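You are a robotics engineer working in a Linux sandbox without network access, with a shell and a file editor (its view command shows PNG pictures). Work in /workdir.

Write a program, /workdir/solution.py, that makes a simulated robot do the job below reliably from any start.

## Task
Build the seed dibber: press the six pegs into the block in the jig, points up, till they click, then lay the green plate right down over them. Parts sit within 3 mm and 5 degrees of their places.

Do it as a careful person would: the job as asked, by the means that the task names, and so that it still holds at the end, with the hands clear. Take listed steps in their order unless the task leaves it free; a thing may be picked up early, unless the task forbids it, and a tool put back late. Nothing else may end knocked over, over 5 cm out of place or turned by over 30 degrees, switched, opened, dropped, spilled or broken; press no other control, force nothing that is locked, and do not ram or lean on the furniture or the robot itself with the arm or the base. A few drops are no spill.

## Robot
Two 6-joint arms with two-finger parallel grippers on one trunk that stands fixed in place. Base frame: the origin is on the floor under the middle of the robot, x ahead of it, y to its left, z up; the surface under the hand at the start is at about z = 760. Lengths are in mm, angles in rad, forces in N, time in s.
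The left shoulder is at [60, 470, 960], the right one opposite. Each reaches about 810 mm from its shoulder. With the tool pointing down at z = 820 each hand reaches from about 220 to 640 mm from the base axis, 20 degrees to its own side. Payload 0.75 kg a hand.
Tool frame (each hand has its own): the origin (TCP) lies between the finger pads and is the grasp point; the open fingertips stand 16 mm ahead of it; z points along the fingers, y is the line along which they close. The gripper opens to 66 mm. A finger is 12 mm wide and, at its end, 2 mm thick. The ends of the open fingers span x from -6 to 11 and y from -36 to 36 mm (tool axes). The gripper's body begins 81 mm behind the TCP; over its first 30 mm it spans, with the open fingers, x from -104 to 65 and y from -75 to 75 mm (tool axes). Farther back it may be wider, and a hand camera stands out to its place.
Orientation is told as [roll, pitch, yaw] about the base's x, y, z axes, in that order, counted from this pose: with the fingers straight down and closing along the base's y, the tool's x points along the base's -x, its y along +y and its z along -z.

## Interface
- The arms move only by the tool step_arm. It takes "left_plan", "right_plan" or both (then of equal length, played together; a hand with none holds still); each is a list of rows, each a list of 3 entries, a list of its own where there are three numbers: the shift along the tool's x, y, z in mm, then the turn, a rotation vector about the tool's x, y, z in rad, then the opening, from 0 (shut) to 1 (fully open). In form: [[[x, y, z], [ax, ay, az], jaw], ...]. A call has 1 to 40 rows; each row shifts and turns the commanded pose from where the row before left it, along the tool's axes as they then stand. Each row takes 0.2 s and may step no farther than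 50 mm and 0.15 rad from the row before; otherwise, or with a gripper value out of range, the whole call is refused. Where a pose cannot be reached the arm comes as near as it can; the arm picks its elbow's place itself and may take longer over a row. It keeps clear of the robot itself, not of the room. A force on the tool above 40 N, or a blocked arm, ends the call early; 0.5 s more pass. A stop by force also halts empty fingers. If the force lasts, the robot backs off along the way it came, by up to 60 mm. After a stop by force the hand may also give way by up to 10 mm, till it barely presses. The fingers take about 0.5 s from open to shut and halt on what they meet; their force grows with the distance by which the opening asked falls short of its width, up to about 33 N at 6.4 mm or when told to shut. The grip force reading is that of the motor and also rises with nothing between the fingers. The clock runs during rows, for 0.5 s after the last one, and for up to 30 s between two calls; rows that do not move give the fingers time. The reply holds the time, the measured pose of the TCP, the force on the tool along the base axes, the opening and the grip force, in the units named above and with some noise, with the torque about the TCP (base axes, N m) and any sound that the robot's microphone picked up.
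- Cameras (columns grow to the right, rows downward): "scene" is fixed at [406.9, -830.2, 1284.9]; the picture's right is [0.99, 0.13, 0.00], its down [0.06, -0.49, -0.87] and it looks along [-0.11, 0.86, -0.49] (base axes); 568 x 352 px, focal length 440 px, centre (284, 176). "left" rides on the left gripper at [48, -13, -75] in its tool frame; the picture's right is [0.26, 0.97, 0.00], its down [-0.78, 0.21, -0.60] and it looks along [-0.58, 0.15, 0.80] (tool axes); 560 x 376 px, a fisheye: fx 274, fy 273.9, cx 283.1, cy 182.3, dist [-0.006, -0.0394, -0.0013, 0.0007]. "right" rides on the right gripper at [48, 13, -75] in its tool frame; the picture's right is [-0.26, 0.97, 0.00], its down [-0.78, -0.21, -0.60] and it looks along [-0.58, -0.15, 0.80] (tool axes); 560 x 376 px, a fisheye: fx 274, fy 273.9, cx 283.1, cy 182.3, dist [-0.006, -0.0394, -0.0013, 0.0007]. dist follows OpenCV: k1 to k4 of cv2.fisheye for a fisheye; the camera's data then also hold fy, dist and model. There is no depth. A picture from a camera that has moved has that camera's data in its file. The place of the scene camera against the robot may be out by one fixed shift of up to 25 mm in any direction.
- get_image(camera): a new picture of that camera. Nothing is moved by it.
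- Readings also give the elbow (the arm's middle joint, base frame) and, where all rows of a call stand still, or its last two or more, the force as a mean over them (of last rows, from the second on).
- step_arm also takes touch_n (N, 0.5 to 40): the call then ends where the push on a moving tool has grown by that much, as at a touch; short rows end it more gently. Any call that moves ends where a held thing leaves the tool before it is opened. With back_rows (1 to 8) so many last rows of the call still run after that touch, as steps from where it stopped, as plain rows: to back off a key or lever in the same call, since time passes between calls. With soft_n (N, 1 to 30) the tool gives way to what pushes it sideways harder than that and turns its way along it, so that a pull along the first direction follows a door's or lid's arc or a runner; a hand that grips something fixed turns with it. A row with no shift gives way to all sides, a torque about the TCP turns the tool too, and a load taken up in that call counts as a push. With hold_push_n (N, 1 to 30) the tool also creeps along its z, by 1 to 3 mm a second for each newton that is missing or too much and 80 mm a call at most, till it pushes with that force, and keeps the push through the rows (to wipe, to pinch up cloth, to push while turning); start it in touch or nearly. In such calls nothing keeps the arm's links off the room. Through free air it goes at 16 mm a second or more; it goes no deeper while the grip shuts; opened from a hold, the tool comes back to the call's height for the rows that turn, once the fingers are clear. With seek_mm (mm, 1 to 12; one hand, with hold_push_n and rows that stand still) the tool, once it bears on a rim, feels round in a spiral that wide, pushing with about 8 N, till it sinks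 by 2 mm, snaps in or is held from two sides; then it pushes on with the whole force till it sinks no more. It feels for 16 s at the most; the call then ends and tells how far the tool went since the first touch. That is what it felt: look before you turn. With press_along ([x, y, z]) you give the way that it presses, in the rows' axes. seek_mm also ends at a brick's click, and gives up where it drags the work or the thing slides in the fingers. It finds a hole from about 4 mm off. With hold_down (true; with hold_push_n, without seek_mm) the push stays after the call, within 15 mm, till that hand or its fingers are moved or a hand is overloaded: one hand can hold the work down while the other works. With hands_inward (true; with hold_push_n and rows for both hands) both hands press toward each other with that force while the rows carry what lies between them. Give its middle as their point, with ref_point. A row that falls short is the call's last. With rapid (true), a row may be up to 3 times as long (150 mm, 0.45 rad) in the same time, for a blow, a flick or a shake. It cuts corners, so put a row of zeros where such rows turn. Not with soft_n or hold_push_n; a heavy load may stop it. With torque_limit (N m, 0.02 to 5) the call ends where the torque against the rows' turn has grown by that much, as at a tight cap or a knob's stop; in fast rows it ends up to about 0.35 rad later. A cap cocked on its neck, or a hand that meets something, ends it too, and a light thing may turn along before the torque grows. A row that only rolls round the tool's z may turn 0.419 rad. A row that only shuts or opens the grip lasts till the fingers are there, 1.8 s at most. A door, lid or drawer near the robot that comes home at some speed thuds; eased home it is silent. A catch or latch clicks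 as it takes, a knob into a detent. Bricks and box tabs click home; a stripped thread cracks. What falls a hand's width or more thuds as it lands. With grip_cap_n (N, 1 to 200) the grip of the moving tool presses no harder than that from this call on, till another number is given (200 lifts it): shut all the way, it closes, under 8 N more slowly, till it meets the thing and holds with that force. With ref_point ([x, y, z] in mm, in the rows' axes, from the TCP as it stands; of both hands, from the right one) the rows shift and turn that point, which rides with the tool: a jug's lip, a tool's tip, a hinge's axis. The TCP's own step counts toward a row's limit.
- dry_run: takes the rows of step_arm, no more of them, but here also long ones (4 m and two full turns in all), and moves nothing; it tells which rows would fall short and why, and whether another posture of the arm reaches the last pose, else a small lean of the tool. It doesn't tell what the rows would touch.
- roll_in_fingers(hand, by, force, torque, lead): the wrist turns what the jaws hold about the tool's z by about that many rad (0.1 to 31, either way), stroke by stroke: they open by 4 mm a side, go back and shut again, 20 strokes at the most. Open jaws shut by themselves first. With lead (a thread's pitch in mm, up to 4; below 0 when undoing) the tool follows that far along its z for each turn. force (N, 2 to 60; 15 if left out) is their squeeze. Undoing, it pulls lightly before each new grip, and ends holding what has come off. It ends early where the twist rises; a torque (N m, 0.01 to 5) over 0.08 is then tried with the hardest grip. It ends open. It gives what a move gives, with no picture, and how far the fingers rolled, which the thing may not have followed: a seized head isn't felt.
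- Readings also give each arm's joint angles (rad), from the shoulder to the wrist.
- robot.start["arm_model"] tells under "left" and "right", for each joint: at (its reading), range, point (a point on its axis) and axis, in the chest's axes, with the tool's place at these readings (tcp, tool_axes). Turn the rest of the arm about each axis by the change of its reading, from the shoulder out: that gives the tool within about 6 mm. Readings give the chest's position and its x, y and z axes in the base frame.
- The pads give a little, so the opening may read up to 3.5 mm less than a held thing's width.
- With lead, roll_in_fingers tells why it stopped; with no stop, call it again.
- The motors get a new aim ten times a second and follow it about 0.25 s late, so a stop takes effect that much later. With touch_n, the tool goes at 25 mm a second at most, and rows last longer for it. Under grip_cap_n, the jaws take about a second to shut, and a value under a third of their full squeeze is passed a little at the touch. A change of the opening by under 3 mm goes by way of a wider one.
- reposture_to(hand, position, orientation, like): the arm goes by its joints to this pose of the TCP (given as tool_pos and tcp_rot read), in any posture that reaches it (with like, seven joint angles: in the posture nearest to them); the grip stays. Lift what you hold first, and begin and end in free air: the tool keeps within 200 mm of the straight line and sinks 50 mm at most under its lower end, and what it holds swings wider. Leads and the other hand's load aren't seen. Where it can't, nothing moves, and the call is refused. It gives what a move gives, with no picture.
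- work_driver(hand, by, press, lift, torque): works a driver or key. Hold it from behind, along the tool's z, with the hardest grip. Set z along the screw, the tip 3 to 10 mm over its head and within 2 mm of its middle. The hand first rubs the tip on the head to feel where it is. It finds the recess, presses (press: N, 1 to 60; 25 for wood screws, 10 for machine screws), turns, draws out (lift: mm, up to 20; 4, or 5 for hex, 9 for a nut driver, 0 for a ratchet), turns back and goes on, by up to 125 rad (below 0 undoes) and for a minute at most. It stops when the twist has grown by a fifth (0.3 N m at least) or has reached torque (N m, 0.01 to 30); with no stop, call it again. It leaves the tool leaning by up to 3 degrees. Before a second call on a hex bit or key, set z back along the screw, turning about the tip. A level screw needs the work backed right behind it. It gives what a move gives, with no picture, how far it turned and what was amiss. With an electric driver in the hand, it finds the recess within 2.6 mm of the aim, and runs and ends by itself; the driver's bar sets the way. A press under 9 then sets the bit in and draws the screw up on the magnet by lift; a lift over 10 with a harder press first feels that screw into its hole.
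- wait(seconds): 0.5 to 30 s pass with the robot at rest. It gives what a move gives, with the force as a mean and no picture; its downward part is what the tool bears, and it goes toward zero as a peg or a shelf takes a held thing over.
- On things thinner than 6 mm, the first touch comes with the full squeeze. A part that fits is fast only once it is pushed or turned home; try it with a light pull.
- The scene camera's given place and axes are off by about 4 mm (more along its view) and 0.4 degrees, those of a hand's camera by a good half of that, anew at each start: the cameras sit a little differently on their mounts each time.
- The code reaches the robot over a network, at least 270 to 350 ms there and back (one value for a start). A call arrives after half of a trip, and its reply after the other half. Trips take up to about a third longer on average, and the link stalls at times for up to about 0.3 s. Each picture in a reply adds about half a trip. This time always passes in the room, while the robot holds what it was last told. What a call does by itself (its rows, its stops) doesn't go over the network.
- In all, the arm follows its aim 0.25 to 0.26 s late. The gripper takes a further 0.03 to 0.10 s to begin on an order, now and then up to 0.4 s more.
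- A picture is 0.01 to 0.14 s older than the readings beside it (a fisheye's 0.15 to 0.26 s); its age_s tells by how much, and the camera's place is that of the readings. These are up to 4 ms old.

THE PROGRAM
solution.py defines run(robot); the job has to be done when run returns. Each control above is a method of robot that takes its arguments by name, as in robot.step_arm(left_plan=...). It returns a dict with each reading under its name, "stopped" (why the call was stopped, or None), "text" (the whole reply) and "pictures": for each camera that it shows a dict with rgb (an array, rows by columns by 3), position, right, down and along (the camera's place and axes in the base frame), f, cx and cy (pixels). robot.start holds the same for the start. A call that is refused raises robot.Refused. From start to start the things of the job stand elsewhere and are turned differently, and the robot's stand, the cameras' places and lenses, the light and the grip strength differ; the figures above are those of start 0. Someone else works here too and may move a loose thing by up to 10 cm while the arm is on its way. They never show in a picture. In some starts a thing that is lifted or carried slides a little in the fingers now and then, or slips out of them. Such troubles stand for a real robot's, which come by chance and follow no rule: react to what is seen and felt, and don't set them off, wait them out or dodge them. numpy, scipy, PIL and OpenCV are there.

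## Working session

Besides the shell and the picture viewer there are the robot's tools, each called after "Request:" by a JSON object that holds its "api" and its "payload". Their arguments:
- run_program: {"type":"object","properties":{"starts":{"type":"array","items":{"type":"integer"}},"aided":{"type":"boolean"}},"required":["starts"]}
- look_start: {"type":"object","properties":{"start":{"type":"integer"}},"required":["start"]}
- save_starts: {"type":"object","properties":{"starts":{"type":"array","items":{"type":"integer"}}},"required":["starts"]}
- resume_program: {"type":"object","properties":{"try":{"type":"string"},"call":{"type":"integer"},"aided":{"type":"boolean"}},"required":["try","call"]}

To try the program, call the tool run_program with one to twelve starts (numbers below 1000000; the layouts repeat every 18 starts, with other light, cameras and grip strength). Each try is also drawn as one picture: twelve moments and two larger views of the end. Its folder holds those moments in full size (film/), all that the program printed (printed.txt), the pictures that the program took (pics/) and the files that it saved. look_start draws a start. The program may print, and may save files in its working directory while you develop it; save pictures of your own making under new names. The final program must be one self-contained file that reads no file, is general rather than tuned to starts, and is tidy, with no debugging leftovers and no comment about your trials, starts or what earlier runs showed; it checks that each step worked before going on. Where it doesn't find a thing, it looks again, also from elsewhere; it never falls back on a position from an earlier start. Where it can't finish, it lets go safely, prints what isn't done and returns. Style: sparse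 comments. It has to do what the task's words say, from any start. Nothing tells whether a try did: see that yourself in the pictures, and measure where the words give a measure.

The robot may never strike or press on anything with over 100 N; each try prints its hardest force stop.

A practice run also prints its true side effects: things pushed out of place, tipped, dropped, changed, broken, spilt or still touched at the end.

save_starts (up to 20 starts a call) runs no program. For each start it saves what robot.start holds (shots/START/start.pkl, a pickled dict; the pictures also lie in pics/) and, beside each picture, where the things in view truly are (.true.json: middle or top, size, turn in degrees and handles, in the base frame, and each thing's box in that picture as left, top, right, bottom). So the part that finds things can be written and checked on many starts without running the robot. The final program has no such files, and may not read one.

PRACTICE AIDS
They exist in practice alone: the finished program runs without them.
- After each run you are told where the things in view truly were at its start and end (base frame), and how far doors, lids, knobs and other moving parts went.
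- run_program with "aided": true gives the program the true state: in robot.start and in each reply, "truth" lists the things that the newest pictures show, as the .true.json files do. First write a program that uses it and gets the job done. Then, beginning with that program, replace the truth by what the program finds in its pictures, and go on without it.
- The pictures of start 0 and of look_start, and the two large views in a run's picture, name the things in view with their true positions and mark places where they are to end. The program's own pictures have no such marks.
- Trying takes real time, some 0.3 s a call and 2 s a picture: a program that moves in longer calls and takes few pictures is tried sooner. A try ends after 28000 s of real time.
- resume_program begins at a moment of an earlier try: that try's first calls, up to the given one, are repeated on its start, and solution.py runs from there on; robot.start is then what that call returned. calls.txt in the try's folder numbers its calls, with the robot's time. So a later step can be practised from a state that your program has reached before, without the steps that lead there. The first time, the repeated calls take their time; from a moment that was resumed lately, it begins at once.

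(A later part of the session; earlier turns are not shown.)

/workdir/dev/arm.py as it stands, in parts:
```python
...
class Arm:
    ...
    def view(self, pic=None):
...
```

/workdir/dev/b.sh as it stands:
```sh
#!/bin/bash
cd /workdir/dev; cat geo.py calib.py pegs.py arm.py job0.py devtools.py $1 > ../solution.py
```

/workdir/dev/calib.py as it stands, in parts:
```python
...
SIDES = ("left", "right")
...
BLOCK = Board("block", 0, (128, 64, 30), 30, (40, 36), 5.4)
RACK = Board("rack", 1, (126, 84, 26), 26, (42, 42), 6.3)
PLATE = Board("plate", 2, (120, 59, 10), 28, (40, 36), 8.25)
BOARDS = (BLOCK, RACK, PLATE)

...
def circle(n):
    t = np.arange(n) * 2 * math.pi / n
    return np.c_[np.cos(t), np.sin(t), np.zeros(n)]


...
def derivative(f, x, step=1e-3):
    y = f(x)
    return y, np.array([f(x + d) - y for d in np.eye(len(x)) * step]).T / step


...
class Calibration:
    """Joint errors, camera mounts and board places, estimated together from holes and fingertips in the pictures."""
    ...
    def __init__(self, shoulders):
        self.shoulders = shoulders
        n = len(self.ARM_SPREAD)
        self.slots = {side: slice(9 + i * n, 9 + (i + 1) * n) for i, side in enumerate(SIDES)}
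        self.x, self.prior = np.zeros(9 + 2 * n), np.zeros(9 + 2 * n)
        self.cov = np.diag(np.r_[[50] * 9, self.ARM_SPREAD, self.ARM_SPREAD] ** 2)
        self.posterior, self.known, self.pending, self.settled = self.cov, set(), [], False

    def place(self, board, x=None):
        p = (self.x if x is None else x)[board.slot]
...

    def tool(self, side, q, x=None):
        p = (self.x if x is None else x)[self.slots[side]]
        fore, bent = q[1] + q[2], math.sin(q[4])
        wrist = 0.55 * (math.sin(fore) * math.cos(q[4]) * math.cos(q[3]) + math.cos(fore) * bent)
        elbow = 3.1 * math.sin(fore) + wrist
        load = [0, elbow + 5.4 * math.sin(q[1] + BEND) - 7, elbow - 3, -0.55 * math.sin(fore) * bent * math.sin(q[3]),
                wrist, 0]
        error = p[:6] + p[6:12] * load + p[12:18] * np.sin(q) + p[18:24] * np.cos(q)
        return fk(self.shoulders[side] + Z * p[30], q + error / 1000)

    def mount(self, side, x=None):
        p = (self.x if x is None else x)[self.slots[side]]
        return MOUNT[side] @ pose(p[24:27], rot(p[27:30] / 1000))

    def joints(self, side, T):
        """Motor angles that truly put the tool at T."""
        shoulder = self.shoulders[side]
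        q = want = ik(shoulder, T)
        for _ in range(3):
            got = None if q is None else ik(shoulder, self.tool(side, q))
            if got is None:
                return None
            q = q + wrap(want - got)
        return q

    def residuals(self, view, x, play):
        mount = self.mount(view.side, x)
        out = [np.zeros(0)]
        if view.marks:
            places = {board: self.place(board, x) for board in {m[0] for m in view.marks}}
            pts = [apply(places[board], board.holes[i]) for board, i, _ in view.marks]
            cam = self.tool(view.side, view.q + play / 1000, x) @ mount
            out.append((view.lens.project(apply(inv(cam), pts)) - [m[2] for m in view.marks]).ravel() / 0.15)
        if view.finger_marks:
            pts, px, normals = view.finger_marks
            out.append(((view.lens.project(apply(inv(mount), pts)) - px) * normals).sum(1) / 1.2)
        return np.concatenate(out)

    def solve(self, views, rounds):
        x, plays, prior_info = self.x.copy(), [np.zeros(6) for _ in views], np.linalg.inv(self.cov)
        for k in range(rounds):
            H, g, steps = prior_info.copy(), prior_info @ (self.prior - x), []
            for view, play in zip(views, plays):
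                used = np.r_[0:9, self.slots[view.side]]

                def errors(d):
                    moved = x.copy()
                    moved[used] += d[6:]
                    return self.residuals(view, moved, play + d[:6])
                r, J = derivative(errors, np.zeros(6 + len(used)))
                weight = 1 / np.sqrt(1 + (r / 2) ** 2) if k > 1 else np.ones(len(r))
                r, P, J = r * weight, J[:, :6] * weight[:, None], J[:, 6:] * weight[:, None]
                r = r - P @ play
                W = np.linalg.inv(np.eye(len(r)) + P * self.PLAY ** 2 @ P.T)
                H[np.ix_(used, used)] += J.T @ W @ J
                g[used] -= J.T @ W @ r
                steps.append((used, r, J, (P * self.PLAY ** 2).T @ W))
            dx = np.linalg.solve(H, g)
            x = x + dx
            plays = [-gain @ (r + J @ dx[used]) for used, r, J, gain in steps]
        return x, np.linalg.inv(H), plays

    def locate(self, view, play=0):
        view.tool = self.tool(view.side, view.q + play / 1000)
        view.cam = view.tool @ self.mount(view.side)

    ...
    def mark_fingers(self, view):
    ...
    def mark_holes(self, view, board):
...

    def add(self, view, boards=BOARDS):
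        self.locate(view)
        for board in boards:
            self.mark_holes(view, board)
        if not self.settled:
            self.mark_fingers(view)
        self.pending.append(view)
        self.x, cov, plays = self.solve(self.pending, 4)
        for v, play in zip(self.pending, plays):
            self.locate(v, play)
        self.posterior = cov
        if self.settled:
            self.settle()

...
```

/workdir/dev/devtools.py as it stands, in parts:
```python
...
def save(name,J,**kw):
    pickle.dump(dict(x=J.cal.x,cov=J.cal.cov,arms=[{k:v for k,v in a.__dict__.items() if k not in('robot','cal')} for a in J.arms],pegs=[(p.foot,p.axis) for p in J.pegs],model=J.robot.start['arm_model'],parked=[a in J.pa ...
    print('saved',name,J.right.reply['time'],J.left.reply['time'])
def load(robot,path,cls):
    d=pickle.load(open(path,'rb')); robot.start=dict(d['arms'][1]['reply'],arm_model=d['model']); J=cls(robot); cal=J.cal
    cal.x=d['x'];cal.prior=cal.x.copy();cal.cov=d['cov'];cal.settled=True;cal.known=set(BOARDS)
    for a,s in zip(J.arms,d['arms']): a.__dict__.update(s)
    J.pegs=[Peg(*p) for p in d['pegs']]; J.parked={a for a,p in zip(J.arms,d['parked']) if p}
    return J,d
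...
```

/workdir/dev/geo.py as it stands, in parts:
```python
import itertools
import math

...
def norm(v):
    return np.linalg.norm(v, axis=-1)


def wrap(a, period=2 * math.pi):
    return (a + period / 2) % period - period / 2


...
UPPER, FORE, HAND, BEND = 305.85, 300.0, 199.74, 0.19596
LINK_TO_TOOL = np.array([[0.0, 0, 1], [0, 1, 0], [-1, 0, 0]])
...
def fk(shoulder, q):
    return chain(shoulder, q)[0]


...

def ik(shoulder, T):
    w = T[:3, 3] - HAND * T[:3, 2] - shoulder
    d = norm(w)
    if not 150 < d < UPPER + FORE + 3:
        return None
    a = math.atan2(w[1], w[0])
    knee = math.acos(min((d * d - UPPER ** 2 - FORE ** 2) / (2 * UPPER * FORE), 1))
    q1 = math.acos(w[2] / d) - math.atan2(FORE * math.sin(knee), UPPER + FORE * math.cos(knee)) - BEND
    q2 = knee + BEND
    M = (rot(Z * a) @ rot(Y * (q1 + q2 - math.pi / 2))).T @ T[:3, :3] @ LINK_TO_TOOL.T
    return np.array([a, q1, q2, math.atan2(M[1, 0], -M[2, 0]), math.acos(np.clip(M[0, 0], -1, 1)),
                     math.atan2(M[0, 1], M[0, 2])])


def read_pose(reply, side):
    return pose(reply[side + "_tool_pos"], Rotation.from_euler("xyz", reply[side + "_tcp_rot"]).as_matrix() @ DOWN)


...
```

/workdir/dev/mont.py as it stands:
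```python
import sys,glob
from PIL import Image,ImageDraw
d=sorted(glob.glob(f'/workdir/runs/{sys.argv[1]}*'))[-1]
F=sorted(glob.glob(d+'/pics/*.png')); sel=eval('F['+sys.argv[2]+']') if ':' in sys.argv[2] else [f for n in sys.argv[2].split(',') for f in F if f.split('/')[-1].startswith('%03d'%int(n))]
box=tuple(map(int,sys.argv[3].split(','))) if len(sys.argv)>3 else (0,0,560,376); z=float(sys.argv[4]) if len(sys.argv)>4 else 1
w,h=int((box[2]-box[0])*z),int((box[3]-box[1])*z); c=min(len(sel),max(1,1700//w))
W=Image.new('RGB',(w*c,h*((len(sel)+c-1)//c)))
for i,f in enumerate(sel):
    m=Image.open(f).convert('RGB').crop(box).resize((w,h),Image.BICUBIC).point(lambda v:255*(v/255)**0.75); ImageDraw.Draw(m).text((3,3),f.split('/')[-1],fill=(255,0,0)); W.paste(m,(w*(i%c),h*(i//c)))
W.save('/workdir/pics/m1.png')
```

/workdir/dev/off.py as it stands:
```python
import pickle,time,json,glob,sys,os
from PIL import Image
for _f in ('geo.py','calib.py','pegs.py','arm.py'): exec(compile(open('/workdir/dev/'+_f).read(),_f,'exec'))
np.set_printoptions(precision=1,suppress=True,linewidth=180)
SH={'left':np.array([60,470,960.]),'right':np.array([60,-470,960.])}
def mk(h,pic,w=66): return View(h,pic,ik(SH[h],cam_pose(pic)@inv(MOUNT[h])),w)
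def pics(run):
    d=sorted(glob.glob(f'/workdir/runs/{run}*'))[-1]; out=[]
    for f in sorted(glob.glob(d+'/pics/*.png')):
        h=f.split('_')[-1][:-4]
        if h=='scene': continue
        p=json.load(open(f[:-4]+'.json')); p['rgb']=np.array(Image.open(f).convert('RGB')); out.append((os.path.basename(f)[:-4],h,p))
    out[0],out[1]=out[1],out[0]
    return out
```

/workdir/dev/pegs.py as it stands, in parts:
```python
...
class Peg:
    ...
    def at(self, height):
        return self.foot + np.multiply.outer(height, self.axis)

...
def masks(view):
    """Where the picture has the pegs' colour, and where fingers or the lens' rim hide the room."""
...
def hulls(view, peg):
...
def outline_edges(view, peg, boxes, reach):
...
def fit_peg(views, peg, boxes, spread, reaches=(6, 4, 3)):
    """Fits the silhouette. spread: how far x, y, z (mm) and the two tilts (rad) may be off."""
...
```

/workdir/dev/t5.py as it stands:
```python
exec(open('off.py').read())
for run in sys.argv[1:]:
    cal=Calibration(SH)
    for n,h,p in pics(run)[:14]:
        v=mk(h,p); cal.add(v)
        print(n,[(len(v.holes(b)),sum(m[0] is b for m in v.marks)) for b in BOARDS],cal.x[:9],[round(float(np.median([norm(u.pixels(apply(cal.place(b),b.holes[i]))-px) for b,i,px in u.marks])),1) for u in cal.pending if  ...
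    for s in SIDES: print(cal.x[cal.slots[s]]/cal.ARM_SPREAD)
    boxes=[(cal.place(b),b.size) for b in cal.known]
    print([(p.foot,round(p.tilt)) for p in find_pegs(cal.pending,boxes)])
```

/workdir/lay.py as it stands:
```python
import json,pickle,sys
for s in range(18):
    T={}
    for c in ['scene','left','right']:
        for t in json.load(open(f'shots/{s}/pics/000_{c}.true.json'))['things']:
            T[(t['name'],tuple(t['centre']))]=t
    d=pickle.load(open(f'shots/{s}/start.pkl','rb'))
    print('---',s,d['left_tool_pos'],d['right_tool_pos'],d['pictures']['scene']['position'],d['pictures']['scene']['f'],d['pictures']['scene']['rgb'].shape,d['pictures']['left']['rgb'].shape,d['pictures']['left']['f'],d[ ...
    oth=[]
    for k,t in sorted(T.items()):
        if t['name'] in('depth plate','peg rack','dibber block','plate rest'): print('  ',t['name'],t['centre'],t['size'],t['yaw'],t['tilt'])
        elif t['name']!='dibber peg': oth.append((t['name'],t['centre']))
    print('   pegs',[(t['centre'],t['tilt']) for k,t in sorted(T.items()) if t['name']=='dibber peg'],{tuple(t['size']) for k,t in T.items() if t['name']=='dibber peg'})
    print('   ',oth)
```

```bash
cd /workdir/runs; for d in 003_* 010_* 012_* 013_* 014_*; do echo $d $(stat -c %y $d/solution.py $d/pics/000_left.png $d/printed.txt $d/film.png 2>/dev/null| cut -c12-19) $(tail -1 $d/calls.txt); done; cd ..; python3 lay.py
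```

```text
003_start10 15:32:21 00:00:00 15:32:21 00:00:00 115 206.3 s step_arm
003_start20 15:32:20 00:00:00 15:32:21 00:00:00 115 218.6 s step_arm
003_start4 15:32:20 00:00:00 15:32:21 00:00:00 115 215.9 s step_arm
010_start11 16:08:42 00:00:00 16:11:45 00:00:00 54 116.0 s get_image
012_start11 16:16:41 16:17:55 00:00:00 65 136.8 s get_image
013_start11 16:20:11 16:21:54 00:00:00 84 180.7 s step_arm
014_start11 16:22:48 16:24:20 00:00:00 61 157.2 s get_image
--- 0 [333.4, 120.2, 1052.3] [324.8, -140.5, 1061.9] [ 406.9 -830.2 1284.9] 440.0 (352, 568, 3) (376, 560, 3) 274.0 [-0.0, -0.0, 960.0]
   depth plate [488.0, -303.0, 783.0] [120.0, 59.0, 10.0] -94.0 0
   dibber block [465.0, -50.0, 778.0] [128.0, 64.0, 24.0] -90.0 0
   peg rack [470.0, 187.0, 773.0] [84.0, 126.0, 26.0] -87.0 0
   plate rest [488.0, -303.0, 769.0] [100.0, 44.0, 18.0] -94.0 0
   pegs [([299.0, 43.0, 786.0], 0), ([339.0, 142.0, 786.0], 0), ([382.0, 69.0, 786.0], 0), ([469.0, 208.0, 800.0], 0), ([494.0, 41.0, 786.0], 0), ([511.0, 210.0, 800.0], 0)] {(15.0, 15.0, 52.0)}
    [('blunt pencil', [630.0, -228.0, 763.0]), ('ink pad', [605.0, -7.0, 766.0]), ('ink pad lid', [605.0, 67.0, 762.0]), ('mount board card', [615.0, 190.0, 761.0]), ('rubber stamp', [600.0, -100.0, 799.0])]
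--- 1 [343.3, 85.8, 982.3] [380.5, -173.1, 982.6] [ 871.9  344.  1086.7] 476.5 (352, 568, 3) (376, 560, 3) 274.0 [0.0, -0.2, 959.9]
   depth plate [378.0, -259.0, 783.0] [120.0, 59.0, 10.0] -75.0 0
   dibber block [415.0, -100.0, 778.0] [128.0, 64.0, 24.0] -90.0 0
   peg rack [354.0, 60.0, 773.0] [84.0, 126.0, 26.0] -56.0 0
   plate rest [378.0, -259.0, 769.0] [100.0, 44.0, 18.0] -75.0 0
   pegs [([269.0, 53.0, 786.0], 0), ([313.0, 126.0, 767.0], 90), ([327.0, -24.0, 786.0], 0), ([365.0, 42.0, 800.0], 0), ([388.0, 135.0, 786.0], 0), ([472.0, 50.0, 786.0], 0)] {(15.0, 15.0, 52.0)}
    [('blunt pencil', [580.0, -278.0, 763.0]), ('blunt pencil', [610.0, -278.0, 763.0]), ('ink pad', [555.0, -57.0, 766.0]), ('ink pad lid', [555.0, 17.0, 762.0]), ('mount board card', [565.0, 140.0, 761.0]), ('rubber stamp', [550.0, -150.0, 799.0])]
--- 2 [282.8, 66.5, 1072.4] [359.8, -213.2, 1055.8] [1039.   -81.4 1216.9] 483.6 (352, 568, 3) (376, 560, 3) 274.0 [0.1, -0.0, 959.8]
   depth plate [353.0, -383.0, 783.0] [120.0, 59.0, 10.0] -128.0 0
   dibber block [415.0, -150.0, 778.0] [128.0, 64.0, 24.0] -90.0 0
   peg rack [347.0, 13.0, 773.0] [84.0, 126.0, 26.0] -79.0 0
   plate rest [353.0, -383.0, 769.0] [100.0, 44.0, 18.0] -128.0 0
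   pegs [([300.0, 105.0, 786.0], 0), ([310.0, -15.0, 800.0], 0), ([351.0, -7.0, 800.0], 0), ([398.0, 115.0, 786.0], 0), ([424.0, -2.0, 786.0], 0), ([487.0, 130.0, 786.0], 0)] {(15.0, 15.0, 52.0)}
    [('blunt pencil', [580.0, -328.0, 763.0]), ('blunt pencil', [610.0, -328.0, 763.0]), ('front bottom slat', [680.0, -110.0, 813.0]), ('ink pad', [555.0, -107.0, 766.0]), ('ink pad lid', [555.0, -33.0, 762.0]), ('rubber stamp', [550.0, -200.0, 799.0])]
--- 3 [336.3, 111.3, 982.2] [350.0, -229.4, 1052.9] [1020.8 -178.5 1221.8] 483.6 (352, 568, 3) (376, 560, 3) 274.0 [0.1, 0.1, 960.0]
   depth plate [410.0, -303.0, 783.0] [120.0, 59.0, 10.0] -98.0 0
   dibber block [415.0, -100.0, 778.0] [128.0, 64.0, 24.0] -90.0 0
   peg rack [358.0, 66.0, 773.0] [84.0, 126.0, 26.0] -85.0 0
   plate rest [410.0, -303.0, 769.0] [100.0, 44.0, 18.0] -98.0 0
   pegs [([318.0, 42.0, 800.0], 0), ([326.0, 190.0, 786.0], 0), ([357.0, 87.0, 800.0], 0), ([360.0, 45.0, 800.0], 0), ([476.0, 39.0, 786.0], 0), ([479.0, 165.0, 786.0], 0)] {(15.0, 15.0, 52.0)}
    [('blunt pencil', [580.0, -278.0, 763.0]), ('blunt pencil', [610.0, -278.0, 763.0]), ('ink pad', [555.0, -57.0, 766.0]), ('ink pad lid', [555.0, 17.0, 762.0]), ('mount board card', [565.0, 140.0, 761.0]), ('rubber stamp', [550.0, -150.0, 799.0])]
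--- 4 [353.4, 10.9, 980.3] [342.4, -240.5, 1098.7] [1083.5 -221.7 1134.3] 483.6 (352, 568, 3) (376, 560, 3) 274.0 [-0.1, -0.0, 960.0]
   depth plate [403.0, -412.0, 783.0] [120.0, 59.0, 10.0] -85.0 0
   dibber block [465.0, -200.0, 778.0] [128.0, 64.0, 24.0] -90.0 0
   peg rack [430.0, -10.0, 773.0] [84.0, 126.0, 26.0] -90.0 0
   plate rest [403.0, -412.0, 769.0] [100.0, 44.0, 18.0] -85.0 0
   pegs [([326.0, 7.0, 786.0], 0), ([349.0, -59.0, 786.0], 0), ([437.0, -73.0, 786.0], 0), ([437.0, 87.0, 786.0], 0), ([476.0, 75.0, 786.0], 0), ([508.0, -65.0, 786.0], 0)] {(15.0, 15.0, 52.0)}
    [('front bottom slat', [730.0, -160.0, 813.0]), ('ink pad', [605.0, -157.0, 766.0]), ('ink pad lid', [605.0, -83.0, 762.0]), ('mount board card', [615.0, 40.0, 761.0]), ('rubber stamp', [600.0, -250.0, 799.0])]
--- 5 [341.4, 94.0, 1038.9] [332.5, -254.6, 1095.9] [ 999.5   84.5 1177.2] 483.6 (352, 568, 3) (376, 560, 3) 274.0 [-0.1, 0.0, 960.0]
   depth plate [379.0, -358.0, 783.0] [120.0, 59.0, 10.0] -126.0 0
   dibber block [415.0, -150.0, 778.0] [128.0, 64.0, 24.0] -90.0 0
   peg rack [380.0, 40.0, 773.0] [84.0, 126.0, 26.0] -90.0 0
   plate rest [379.0, -358.0, 769.0] [100.0, 44.0, 18.0] -126.0 0
   pegs [([302.0, 105.0, 786.0], 0), ([349.0, -36.0, 786.0], 0), ([380.0, 61.0, 800.0], 0), ([390.0, -37.0, 767.0], 90), ([420.0, 116.0, 786.0], 0), ([501.0, 34.0, 786.0], 0)] {(15.0, 15.0, 52.0)}
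    [('blunt pencil', [580.0, -328.0, 763.0]), ('front right nail', [680.0, -231.0, 829.0]), ('ink pad', [555.0, -107.0, 766.0]), ('ink pad lid', [555.0, -33.0, 762.0]), ('mount board card', [565.0, 90.0, 761.0]), ('rubber stamp', [550.0, -200.0, 799.0])]
--- 6 [278.8, 79.4, 1049.8] [378.6, -241.1, 1008.7] [ 874.  -510.4 1180. ] 483.6 (352, 568, 3) (376, 560, 3) 274.0 [-0.1, 0.0, 960.0]
   depth plate [296.0, -320.0, 783.0] [120.0, 59.0, 10.0] -64.0 0
   dibber block [415.0, -150.0, 778.0] [128.0, 64.0, 24.0] -90.0 0
   peg rack [341.0, 76.0, 773.0] [84.0, 126.0, 26.0] -93.0 0
   plate rest [296.0, -320.0, 769.0] [100.0, 44.0, 18.0] -64.0 0
   pegs [([298.0, 57.0, 800.0], 0), ([300.0, 99.0, 800.0], 0), ([342.0, 97.0, 800.0], 0), ([365.0, -61.0, 786.0], 0), ([456.0, -7.0, 768.0], 90), ([493.0, 51.0, 786.0], 0)] {(15.0, 15.0, 52.0)}
    [('blunt pencil', [580.0, -328.0, 763.0]), ('blunt pencil', [610.0, -328.0, 763.0]), ('front bottom slat', [680.0, -110.0, 813.0]), ('ink pad', [555.0, -107.0, 766.0]), ('ink pad lid', [555.0, -33.0, 762.0]), ('rubber stamp', [550.0, -200.0, 799.0])]
--- 7 [348.4, 62.4, 981.0] [363.4, -208.0, 1056.5] [-180.7  489.6 1207.3] 483.6 (352, 568, 3) (376, 560, 3) 274.0 [0.1, -0.0, 960.1]
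   depth plate [403.0, -350.0, 783.0] [120.0, 59.0, 10.0] -89.0 0
   dibber block [415.0, -100.0, 778.0] [128.0, 64.0, 24.0] -90.0 0
   peg rack [380.0, 90.0, 773.0] [84.0, 126.0, 26.0] -90.0 0
   plate rest [403.0, -350.0, 769.0] [100.0, 44.0, 18.0] -89.0 0
   pegs [([278.0, 34.0, 786.0], 0), ([331.0, 146.0, 786.0], 0), ([380.0, 111.0, 800.0], 0), ([402.0, 25.0, 786.0], 0), ([422.0, 111.0, 800.0], 0), ([474.0, 49.0, 786.0], 0)] {(15.0, 15.0, 52.0)}
    [('blunt pencil', [580.0, -278.0, 763.0]), ('blunt pencil', [610.0, -278.0, 763.0]), ('ink pad', [555.0, -57.0, 766.0]), ('ink pad lid', [555.0, 17.0, 762.0]), ('mount board card', [565.0, 140.0, 761.0]), ('rubber stamp', [550.0, -150.0, 799.0])]
--- 8 [284.8, 55.3, 1055.5] [308.6, -173.9, 1061.9] [ 920.3  250.6 1143.7] 475.1 (352, 568, 3) (376, 560, 3) 274.0 [0.0, -0.0, 959.9]
   depth plate [381.0, -350.0, 783.0] [120.0, 59.0, 10.0] -80.0 0
   dibber block [415.0, -100.0, 778.0] [128.0, 64.0, 24.0] -90.0 0
   peg rack [407.0, 131.0, 773.0] [84.0, 126.0, 26.0] -105.0 0
   plate rest [381.0, -350.0, 769.0] [100.0, 44.0, 18.0] -80.0 0
   pegs [([259.0, 19.0, 786.0], 0), ([291.0, 100.0, 786.0], 0), ([405.0, 79.0, 786.0], 0), ([413.0, 151.0, 800.0], 0), ([441.0, -1.0, 786.0], 0), ([453.0, 140.0, 800.0], 0)] {(15.0, 15.0, 52.0)}
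    [('blunt pencil', [580.0, -278.0, 763.0]), ('blunt pencil', [610.0, -278.0, 763.0]), ('ink pad', [555.0, -57.0, 766.0]), ('ink pad lid', [555.0, 17.0, 762.0]), ('mount board card', [565.0, 140.0, 761.0]), ('rubber stamp', [550.0, -150.0, 799.0])]
--- 9 [271.3, 103.4, 1084.9] [373.5, -188.3, 1013.3] [ 846.3  507.5 1076.9] 472.8 (352, 568, 3) (376, 560, 3) 274.0 [-0.0, -0.0, 960.0]
   depth plate [451.0, -284.0, 783.0] [120.0, 59.0, 10.0] -91.0 0
   dibber block [415.0, -50.0, 778.0] [128.0, 64.0, 24.0] -90.0 0
   peg rack [380.0, 140.0, 773.0] [84.0, 126.0, 26.0] -90.0 0
   plate rest [451.0, -284.0, 769.0] [100.0, 44.0, 18.0] -91.0 0
   pegs [([295.0, 191.0, 786.0], 0), ([324.0, 58.0, 786.0], 0), ([358.0, 199.0, 786.0], 0), ([365.0, 88.0, 786.0], 0), ([438.0, 76.0, 786.0], 0), ([455.0, 215.0, 786.0], 0)] {(15.0, 15.0, 52.0)}
    [('blunt pencil', [580.0, -228.0, 763.0]), ('blunt pencil', [610.0, -228.0, 763.0]), ('front right nail', [680.0, -131.0, 829.0]), ('ink pad', [555.0, -7.0, 766.0]), ('rubber stamp', [550.0, -100.0, 799.0]), ('shavings tray', [600.0, -370.0, 790.0])]
--- 10 [281.8, 69.8, 1044.6] [368.7, -197.8, 1037.6] [ 188.   621.2 1207.3] 460.2 (352, 568, 3) (376, 560, 3) 274.0 [0.1, 0.0, 960.0]
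   depth plate [306.0, -295.0, 783.0] [120.0, 59.0, 10.0] -112.0 0
   dibber block [415.0, -100.0, 778.0] [128.0, 64.0, 24.0] -90.0 0
   peg rack [380.0, 90.0, 773.0] [84.0, 126.0, 26.0] -90.0 0
   plate rest [306.0, -295.0, 769.0] [100.0, 44.0, 18.0] -112.0 0
   pegs [([291.0, 74.0, 786.0], 0), ([333.0, 155.0, 786.0], 0), ([365.0, 153.0, 786.0], 0), ([369.0, 19.0, 786.0], 0), ([460.0, 134.0, 786.0], 0), ([471.0, 19.0, 786.0], 0)] {(15.0, 15.0, 52.0)}
    [('blunt pencil', [580.0, -278.0, 763.0]), ('blunt pencil', [610.0, -278.0, 763.0]), ('front bottom slat', [680.0, -60.0, 813.0]), ('ink pad', [555.0, -57.0, 766.0]), ('ink pad lid', [555.0, 17.0, 762.0]), ('rubber stamp', [550.0, -150.0, 799.0])]
--- 11 [342.2, 91.8, 981.5] [307.3, -176.4, 1108.1] [ 811.4 -466.8 1184.5] 482.9 (352, 568, 3) (376, 560, 3) 274.0 [0.0, 0.1, 960.2]
   depth plate [313.0, -223.0, 783.0] [120.0, 59.0, 10.0] -103.0 0
   dibber block [415.0, -100.0, 778.0] [128.0, 64.0, 24.0] -90.0 0
   peg rack [380.0, 99.0, 773.0] [84.0, 126.0, 26.0] -79.0 0
   plate rest [313.0, -223.0, 769.0] [100.0, 44.0, 18.0] -103.0 0
   pegs [([243.0, 92.0, 786.0], 0), ([331.0, 14.0, 786.0], 0), ([358.0, -24.0, 786.0], 0), ([376.0, 120.0, 800.0], 0), ([414.0, 17.0, 786.0], 0), ([418.0, 128.0, 800.0], 0)] {(15.0, 15.0, 52.0)}
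    [('front bottom slat', [680.0, -60.0, 813.0]), ('ink pad', [555.0, -57.0, 766.0]), ('ink pad lid', [555.0, 17.0, 762.0]), ('mount board card', [565.0, 140.0, 761.0]), ('rubber stamp', [550.0, -150.0, 799.0])]
--- 12 [335.1, 114.6, 1053.4] [361.8, -210.2, 1038.2] [ 935.6 -544.5 1068.1] 446.6 (352, 568, 3) (376, 560, 3) 274.0 [0.1, -0.2, 959.9]
   depth plate [480.0, -272.0, 783.0] [120.0, 59.0, 10.0] -101.0 0
   dibber block [415.0, -100.0, 778.0] [128.0, 64.0, 24.0] -90.0 0
   peg rack [396.0, 114.0, 773.0] [84.0, 126.0, 26.0] -92.0 0
   plate rest [480.0, -272.0, 769.0] [100.0, 44.0, 18.0] -101.0 0
   pegs [([279.0, 83.0, 786.0], 0), ([306.0, 145.0, 786.0], 0), ([360.0, -3.0, 786.0], 0), ([397.0, 135.0, 800.0], 0), ([439.0, 133.0, 800.0], 0), ([446.0, 25.0, 786.0], 0)] {(15.0, 15.0, 52.0)}
    [('blunt pencil', [580.0, -278.0, 763.0]), ('blunt pencil', [610.0, -278.0, 763.0]), ('ink pad', [555.0, -57.0, 766.0]), ('ink pad lid', [555.0, 17.0, 762.0]), ('mount board card', [565.0, 140.0, 761.0]), ('rubber stamp', [550.0, -150.0, 799.0])]
--- 13 [288.0, 31.0, 1051.1] [362.7, -302.7, 1071.6] [ 940.6 -427.3 1248. ] 483.6 (352, 568, 3) (376, 560, 3) 274.0 [0.0, -0.0, 959.8]
   depth plate [351.0, -366.0, 783.0] [120.0, 59.0, 10.0] -110.0 0
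   dibber block [465.0, -200.0, 778.0] [128.0, 64.0, 24.0] -90.0 0
   peg rack [430.0, -10.0, 773.0] [84.0, 126.0, 26.0] -90.0 0
   plate rest [351.0, -366.0, 769.0] [100.0, 44.0, 18.0] -110.0 0
   pegs [([304.0, -38.0, 786.0], 0), ([355.0, 59.0, 786.0], 0), ([405.0, -91.0, 786.0], 0), ([430.0, 11.0, 800.0], 0), ([460.0, 56.0, 786.0], 0), ([506.0, -12.0, 786.0], 0)] {(15.0, 15.0, 52.0)}
    [('blunt pencil', [630.0, -378.0, 763.0]), ('blunt pencil', [660.0, -378.0, 763.0]), ('ink pad', [605.0, -157.0, 766.0]), ('ink pad lid', [605.0, -83.0, 762.0]), ('mount board card', [615.0, 40.0, 761.0]), ('rubber stamp', [600.0, -250.0, 799.0])]
--- 14 [351.9, 38.5, 980.9] [436.9, -288.9, 1020.6] [ 725.4  442.7 1102.9] 438.4 (352, 568, 3) (376, 560, 3) 274.0 [-0.0, -0.1, 960.0]
   depth plate [299.0, -279.0, 783.0] [120.0, 59.0, 10.0] -93.0 0
   dibber block [415.0, -150.0, 778.0] [128.0, 64.0, 24.0] -90.0 0
   peg rack [363.0, 21.0, 773.0] [84.0, 126.0, 26.0] -79.0 0
   plate rest [299.0, -279.0, 769.0] [100.0, 44.0, 18.0] -93.0 0
   pegs [([294.0, 4.0, 786.0], 0), ([326.0, -7.0, 800.0], 0), ([334.0, 71.0, 786.0], 0), ([355.0, -58.0, 786.0], 0), ([385.0, 105.0, 767.0], 90), ([451.0, -19.0, 786.0], 0)] {(15.0, 15.0, 52.0)}
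    [('blunt pencil', [580.0, -328.0, 763.0]), ('blunt pencil', [610.0, -328.0, 763.0]), ('ink pad', [555.0, -107.0, 766.0]), ('ink pad lid', [555.0, -33.0, 762.0]), ('mount board card', [565.0, 90.0, 761.0]), ('rubber stamp', [550.0, -200.0, 799.0])]
--- 15 [342.1, 92.5, 1030.5] [362.1, -208.3, 1007.6] [ 962.6  346.2 1134.3] 482.8 (352, 568, 3) (376, 560, 3) 274.0 [-0.1, -0.1, 960.2]
   depth plate [459.0, -306.0, 783.0] [120.0, 59.0, 10.0] -78.0 0
   dibber block [465.0, -100.0, 778.0] [128.0, 64.0, 24.0] -90.0 0
   peg rack [467.0, 54.0, 773.0] [84.0, 126.0, 26.0] -95.0 0
   plate rest [459.0, -306.0, 769.0] [100.0, 44.0, 18.0] -78.0 0
   pegs [([296.0, 90.0, 786.0], 0), ([305.0, 142.0, 786.0], 0), ([348.0, 124.0, 786.0], 0), ([425.0, 163.0, 786.0], 0), ([461.0, 199.0, 786.0], 0), ([507.0, 30.0, 800.0], 0)] {(15.0, 15.0, 52.0)}
    [('blunt pencil', [630.0, -278.0, 763.0]), ('blunt pencil', [660.0, -278.0, 763.0]), ('ink pad', [605.0, -57.0, 766.0]), ('ink pad lid', [605.0, 17.0, 762.0]), ('mount board card', [615.0, 140.0, 761.0]), ('rubber stamp', [600.0, -150.0, 799.0])]
--- 16 [341.1, 95.3, 1003.4] [373.8, -188.1, 1024.8] [ 576.4  624.6 1197.7] 440.5 (352, 568, 3) (376, 560, 3) 274.0 [-0.2, -0.0, 959.9]
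   depth plate [377.0, -321.0, 783.0] [120.0, 59.0, 10.0] -124.0 0
   dibber block [415.0, -100.0, 778.0] [128.0, 64.0, 24.0] -90.0 0
   peg rack [399.0, 66.0, 773.0] [84.0, 126.0, 26.0] -94.0 0
   plate rest [377.0, -321.0, 769.0] [100.0, 44.0, 18.0] -124.0 0
   pegs [([252.0, 142.0, 786.0], 0), ([286.0, 102.0, 786.0], 0), ([393.0, 155.0, 786.0], 0), ([398.0, 45.0, 800.0], 0), ([418.0, 208.0, 786.0], 0), ([440.0, 42.0, 800.0], 0)] {(15.0, 15.0, 52.0)}
    [('blunt pencil', [580.0, -278.0, 763.0]), ('blunt pencil', [610.0, -278.0, 763.0]), ('ink pad', [555.0, -57.0, 766.0]), ('ink pad lid', [555.0, 17.0, 762.0]), ('mount board card', [565.0, 140.0, 761.0]), ('rubber stamp', [550.0, -150.0, 799.0])]
--- 17 [266.3, 116.8, 1084.7] [307.7, -175.1, 1059.1] [ 782.7  412.9 1254.4] 445.3 (352, 568, 3) (376, 560, 3) 274.0 [-0.1, 0.1, 960.0]
   depth plate [296.0, -283.0, 783.0] [120.0, 59.0, 10.0] -103.0 0
   dibber block [415.0, -100.0, 778.0] [128.0, 64.0, 24.0] -90.0 0
   peg rack [403.0, 63.0, 773.0] [84.0, 126.0, 26.0] -82.0 0
   plate rest [296.0, -283.0, 769.0] [100.0, 44.0, 18.0] -103.0 0
   pegs [([278.0, 90.0, 786.0], 0), ([334.0, 204.0, 786.0], 0), ([395.0, 160.0, 786.0], 0), ([406.0, 42.0, 800.0], 0), ([434.0, 196.0, 786.0], 0), ([448.0, 48.0, 800.0], 0)] {(15.0, 15.0, 52.0)}
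    [('blunt pencil', [580.0, -278.0, 763.0]), ('blunt pencil', [610.0, -278.0, 763.0]), ('front right nail', [680.0, -181.0, 829.0]), ('ink pad', [555.0, -57.0, 766.0]), ('ink pad lid', [555.0, 17.0, 762.0]), ('rubber stamp', [550.0, -150.0, 799.0])]
```

```bash
cd /workdir/dev; cat > t7.py <<'EOF'
exec(open('off.py').read())
d=pickle.load(open('../runs/010_start11/s2.pkl','rb')); cal=Calibration(SH); cal.x=d['x']; cal.known=set(BOARDS)
h0=Peg(*d['held']); tiles=[]
P=pics('010')[-6:-1]+pics('014')[-6:-1]
for n,h,p in P:
    v=mk(h,p); cal.locate(v); masks(v); v.cam=cal.mount(h)
    f=fit_peg([v],h0,[],(3,1,3,.01,.1)); print(n,f.at(24),f.foot,f.axis*57.3,f.support,f.share)
    pts,e,o,k=outline_edges(v,f,[],3)
    im=(255*(v.img/255)**.7).astype(np.uint8); z=6; x0,y0=255,100
    im=cv2.resize(im[y0:y0+120,x0:x0+56],None,fx=z,fy=z,interpolation=cv2.INTER_CUBIC)
    for _,px in hulls(v,h0): cv2.polylines(im,[((px-[x0,y0]+.5)*z).astype(np.int32)],True,(0,255,255),1)
    for q in e: cv2.circle(im,tuple(((q-[x0,y0]+.5)*z).astype(int).tolist()),2,(255,0,0),-1)
    tiles.append(im)
Image.fromarray(np.vstack([np.hstack(tiles[:5]),np.hstack(tiles[5:])])).save('../pics/m2.png')
EOF
OMP_NUM_THREADS=1 python3 t7.py
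```

```text
041_right [ 3.4 -1.8  8.8] [ 3.1 -2.  32.8] [  0.7   0.6 -57.3] 50 0.78125
043_right [ 3.3 -0.1  8.2] [ 3.1 -0.4 32.2] [  0.4   0.6 -57.3] 22 0.4230769230769231
046_right [ 3.4 -0.1  7.5] [ 3.4 -0.2 31.5] [  0.1   0.2 -57.3] 34 0.6666666666666666
050_right [3.8 0.1 7.6] [ 3.3 -0.1 31.6] [  1.1   0.5 -57.3] 28 0.4827586206896552
052_right [4.3 0.4 8. ] [ 4.6  0.5 32. ] [ -0.7  -0.2 -57.3] 24 0.4
054_right [4.  0.3 8.1] [ 4.2  0.4 32.1] [ -0.5  -0.3 -57.3] 24 0.4
063_right [ 3.7 -0.1  6.8] [ 5.  -0.2 30.8] [ -3.    0.4 -57.2] 21 0.3181818181818182
068_right [ 3.4 -0.1  6.9] [ 1.8 -0.5 30.9] [  3.7   0.9 -57.2] 23 0.39655172413793105
072_right [ 3.2 -0.1  7.4] [ 2.2 -0.1 31.4] [  2.2  -0.  -57.3] 14 0.2222222222222222
077_right [ 3.9 -0.   6.3] [ 1.7 -0.2 30.2] [  5.2   0.3 -57.1] 23 0.4107142857142857
```

View /workdir/pics/m2.png

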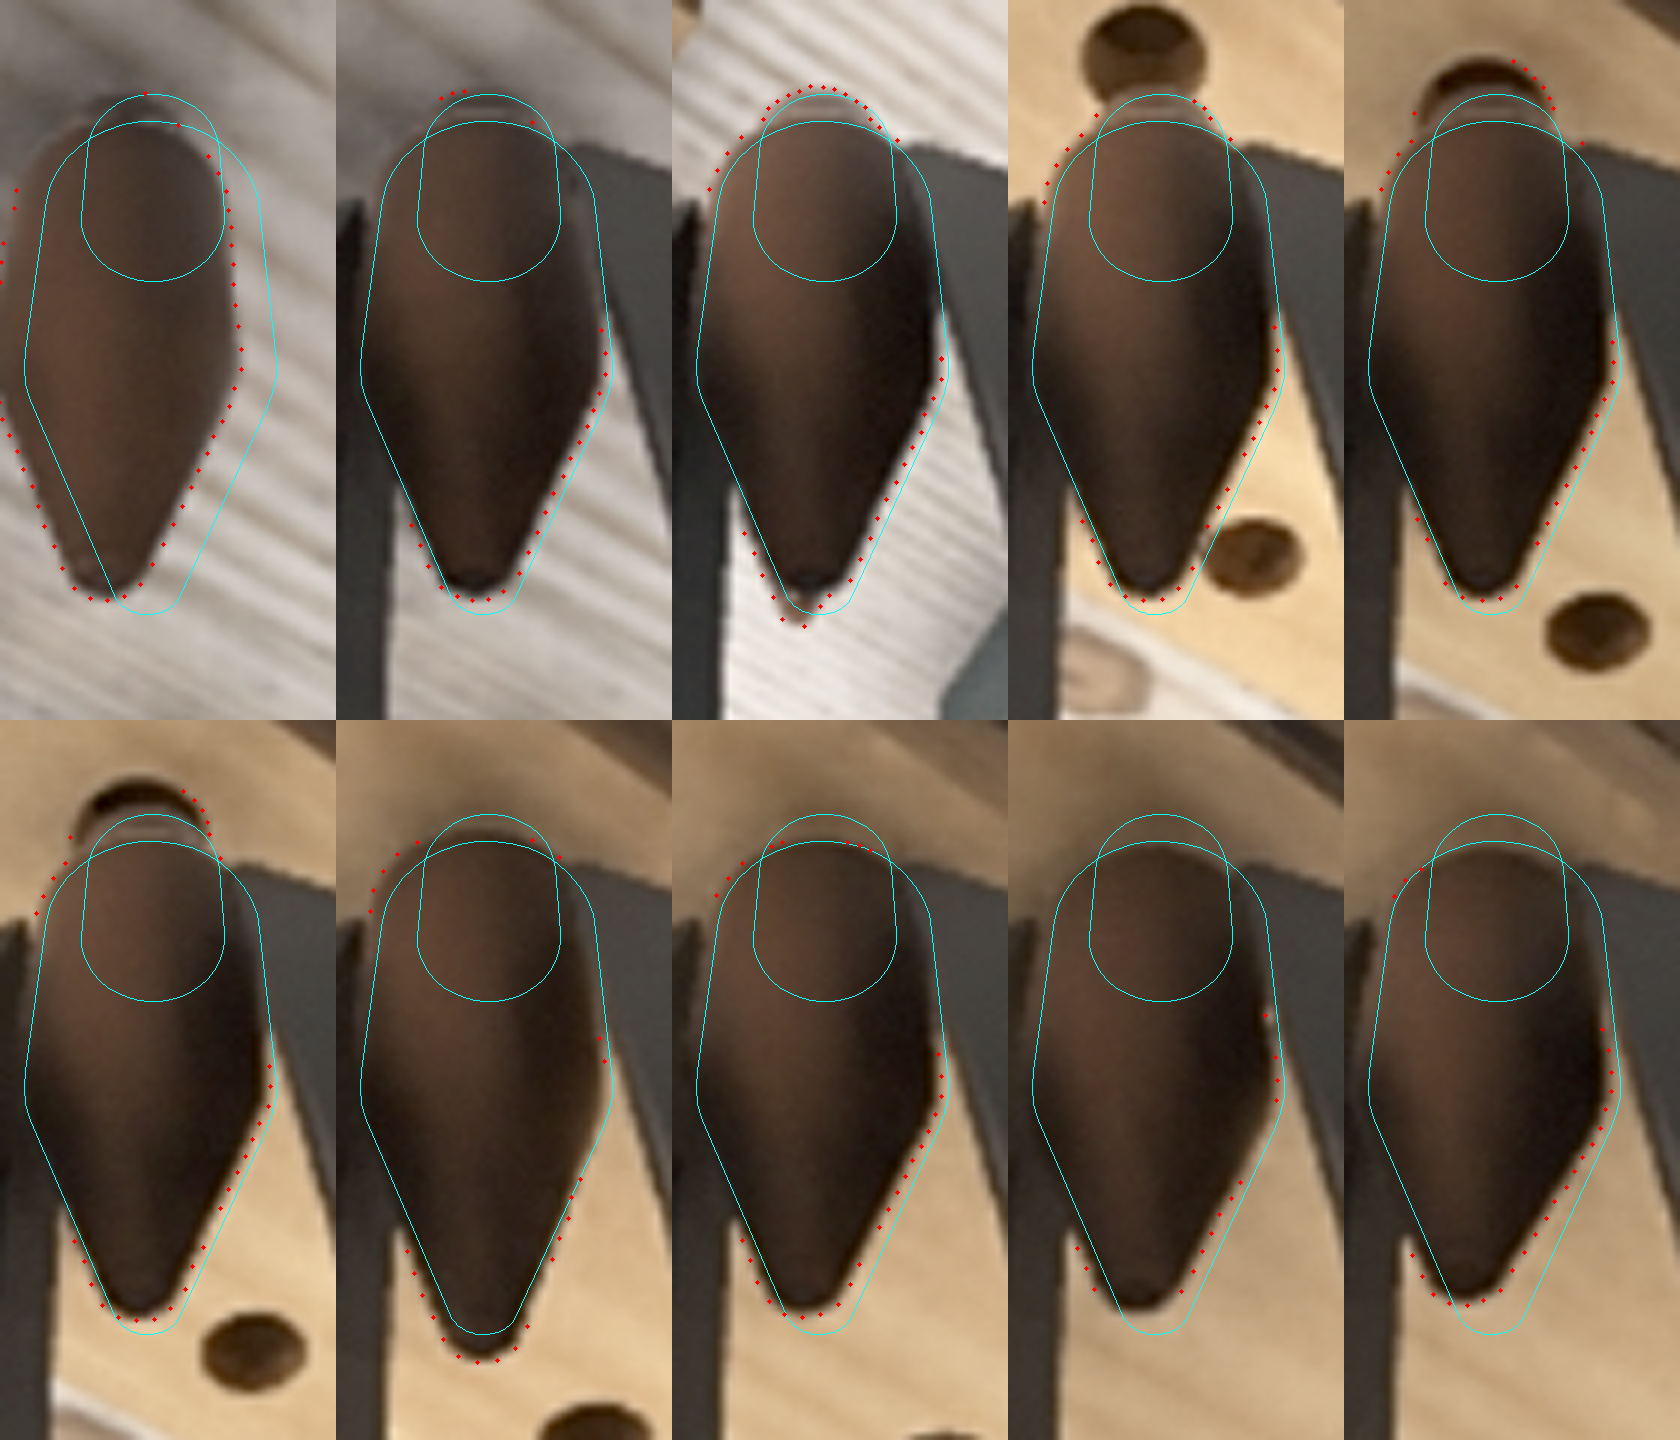

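```bash
cd /workdir/dev; mkdir -p old; cp geo.py calib.py pegs.py arm.py job0.py old/; mv a[0-9].py exp[2-6].py v0.py t[1-4].py cal.pkl old/
python3 - <<'EOF'
s=open('geo.py').read()
a=s.index("def ik("); b=s.index("def read_pose")
s=s[:a]+'''def ik(shoulder, T):
    """Joint angles for one or many tool poses; the elbow comes out straight where a pose is too far."""
    shape, T = T.shape[:-2], T.reshape(-1, 4, 4)
    w = T[:, :3, 3] - HAND * T[:, :3, 2] - shoulder
    d, waist = norm(w), np.arctan2(w[:, 1], w[:, 0])
    knee = np.arccos(np.clip((d * d - UPPER ** 2 - FORE ** 2) / (2 * UPPER * FORE), -1, 1))
    upper = np.arccos(w[:, 2] / d) - np.arctan2(FORE * np.sin(knee), UPPER + FORE * np.cos(knee))
    fore = Rotation.from_euler("ZY", np.c_[waist, upper + knee - math.pi / 2]).as_matrix()
    M = fore.swapaxes(1, 2) @ T[:, :3, :3] @ LINK_TO_TOOL.T
    return np.c_[waist, upper - BEND, knee + BEND, np.arctan2(M[:, 1, 0], -M[:, 2, 0]),
                 np.arccos(np.clip(M[:, 0, 0], -1, 1)), np.arctan2(M[:, 0, 1], M[:, 0, 2])].reshape(shape + (6,))


'''+s[b:]
s=s.replace("import itertools\n","import functools\nimport itertools\n").replace("import functools","import copy\nimport functools")
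open('geo.py','w').write(s)

s=open('calib.py').read()
s=s.replace("BOARDS = (BLOCK, RACK, PLATE)","BOARDS = (BLOCK, RACK)")
s=s.replace("slice(9 + i * n, 9 + (i + 1) * n)","slice(6 + i * n, 6 + (i + 1) * n)").replace("np.zeros(9 + 2 * n), np.zeros(9 + 2 * n)","np.zeros(6 + 2 * n), np.zeros(6 + 2 * n)").replace("[50] * 9","[50] * 6").replace("np.r_[0:9,","np.r_[0:6,")
s=s.replace('''        for _ in range(3):
            got = None if q is None else ik(shoulder, self.tool(side, q))
            if got is None:
                return None
            q = q + wrap(want - got)
        return q''','''        for _ in range(3):
            q = q + wrap(want - ik(shoulder, self.tool(side, q)))
        return q''')
a=s.index("    def tool(self"); b=s.index("    def mount(self")
s=s[:a]+'''    def errors(self, side, q, x):
        p = x[self.slots[side]]
        fore, bent = q[1] + q[2], math.sin(q[4])
        wrist = 0.55 * (math.sin(fore) * math.cos(q[4]) * math.cos(q[3]) + math.cos(fore) * bent)
        elbow = 3.1 * math.sin(fore) + wrist
        load = [0, elbow + 5.4 * math.sin(q[1] + BEND) - 7, elbow - 3, -0.55 * math.sin(fore) * bent * math.sin(q[3]),
                wrist, 0]
        return (p[:6] + p[6:12] * load + p[12:18] * np.sin(q) + p[18:24] * np.cos(q)) / 1000

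    def shoulder(self, side, x):
        return self.shoulders[side] + Z * x[self.slots[side]][30]

    def tool(self, side, q, x=None, play=None):
        x, play = self.x if x is None else x, self.play[side] if play is None else play
        return fk(self.shoulder(side, x), q + self.errors(side, q, x) + play / 1000)

'''+s[b:]
a=s.index("    def joints(self"); b=s.index("    def residuals(self")
s=s[:a]+'''    def joints(self, side, T):
        """Motor angles that truly put the tool at T."""
        q = want = ik(self.shoulder(side, self.x), T) - self.play[side] / 1000
        for _ in range(3):
            q = want - self.errors(side, q, self.x)
        return q

'''+s[b:]
s=s.replace("self.tool(view.side, view.q + play / 1000, x) @ mount","self.tool(view.side, view.q, x, play) @ mount")
s=s.replace('''    def locate(self, view, play=0):
        view.tool = self.tool(view.side, view.q + play / 1000)''','''    def locate(self, view, play=None):
        view.tool = self.tool(view.side, view.q, play=play)''')
s=s.replace("        self.posterior = cov\n","        self.posterior, self.play[view.side] = cov, plays[-1]\n")
s=s.replace("self.cov, set(), [], False\n","self.cov, set(), [], False\n        self.play = {side: np.zeros(6) for side in SIDES}\n")
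s=s.replace("                def errors(d):","                def misfit(d):").replace("derivative(errors, np.zeros(6 + len(used)))","derivative(misfit, np.zeros(6 + len(used)))")
s=s.replace('''    def add(self, view, boards=BOARDS):
        self.locate(view)
        for board in boards:
            self.mark_holes(view, board)
        if not self.settled:
            self.mark_fingers(view)
''','''    def add(self, view):
        self.locate(view)
        for board in BOARDS:
            self.mark_holes(view, board)
        if not self.settled:
            self.mark_fingers(view)
        elif not view.marks:
            return
''')
open('calib.py','w').write(s)
EOF
OMP_NUM_THREADS=1 python3 t5.py 009 | tail -4; python3 mont.py 010 21,24,26,34 0,0,560,376 1.5; ls ../runs/010_start11/pics/*.png | wc -l
```

```text
034_right [(6, 6), (0, 0)] [ 419.  -103.3  -79.2  387.1   96.8    9.    -0.4   -9.8    7.2] [0.1, 0.0, 0.1, 0.1, 0.1, 0.1, 0.1, 0.1, 0.1, 0.1, 0.1, 0.1, 0.1, 0.1]
[-0.  -0.7  0.5 -0.6 -1.8 -0.4  0.  -0.   0.1 -0.2  0.2  0.   0.  -0.2  0.3  0.2 -0.5 -0.1 -0.  -0.4  0.4 -0.1  0.1 -0.2  0.1  0.9  1.5  0.2  0.1  0.6 -0.6]
[-1.  -0.9  1.2  0.5 -0.3  0.   0.   0.4  0.3  0.   0.5  0.  -0.4 -0.2 -0.2 -0.  -0.3 -0.2 -0.3 -0.2 -0.2  0.1 -0.1  0.2  0.3 -0.  -2.6  0.5  0.1  0.9 -0.2]
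[(array([336.5,  12.1, 759.9]), 0), (array([249.1,  91.3, 759.9]), 1), (array([363. , -26.5, 759.8]), 0), (array([424.7, 125. , 773.6]), 0), (array([383.4, 117.4, 773.5]), 0), (array([419.7,  13.8, 760.3]), 1)]
22
```

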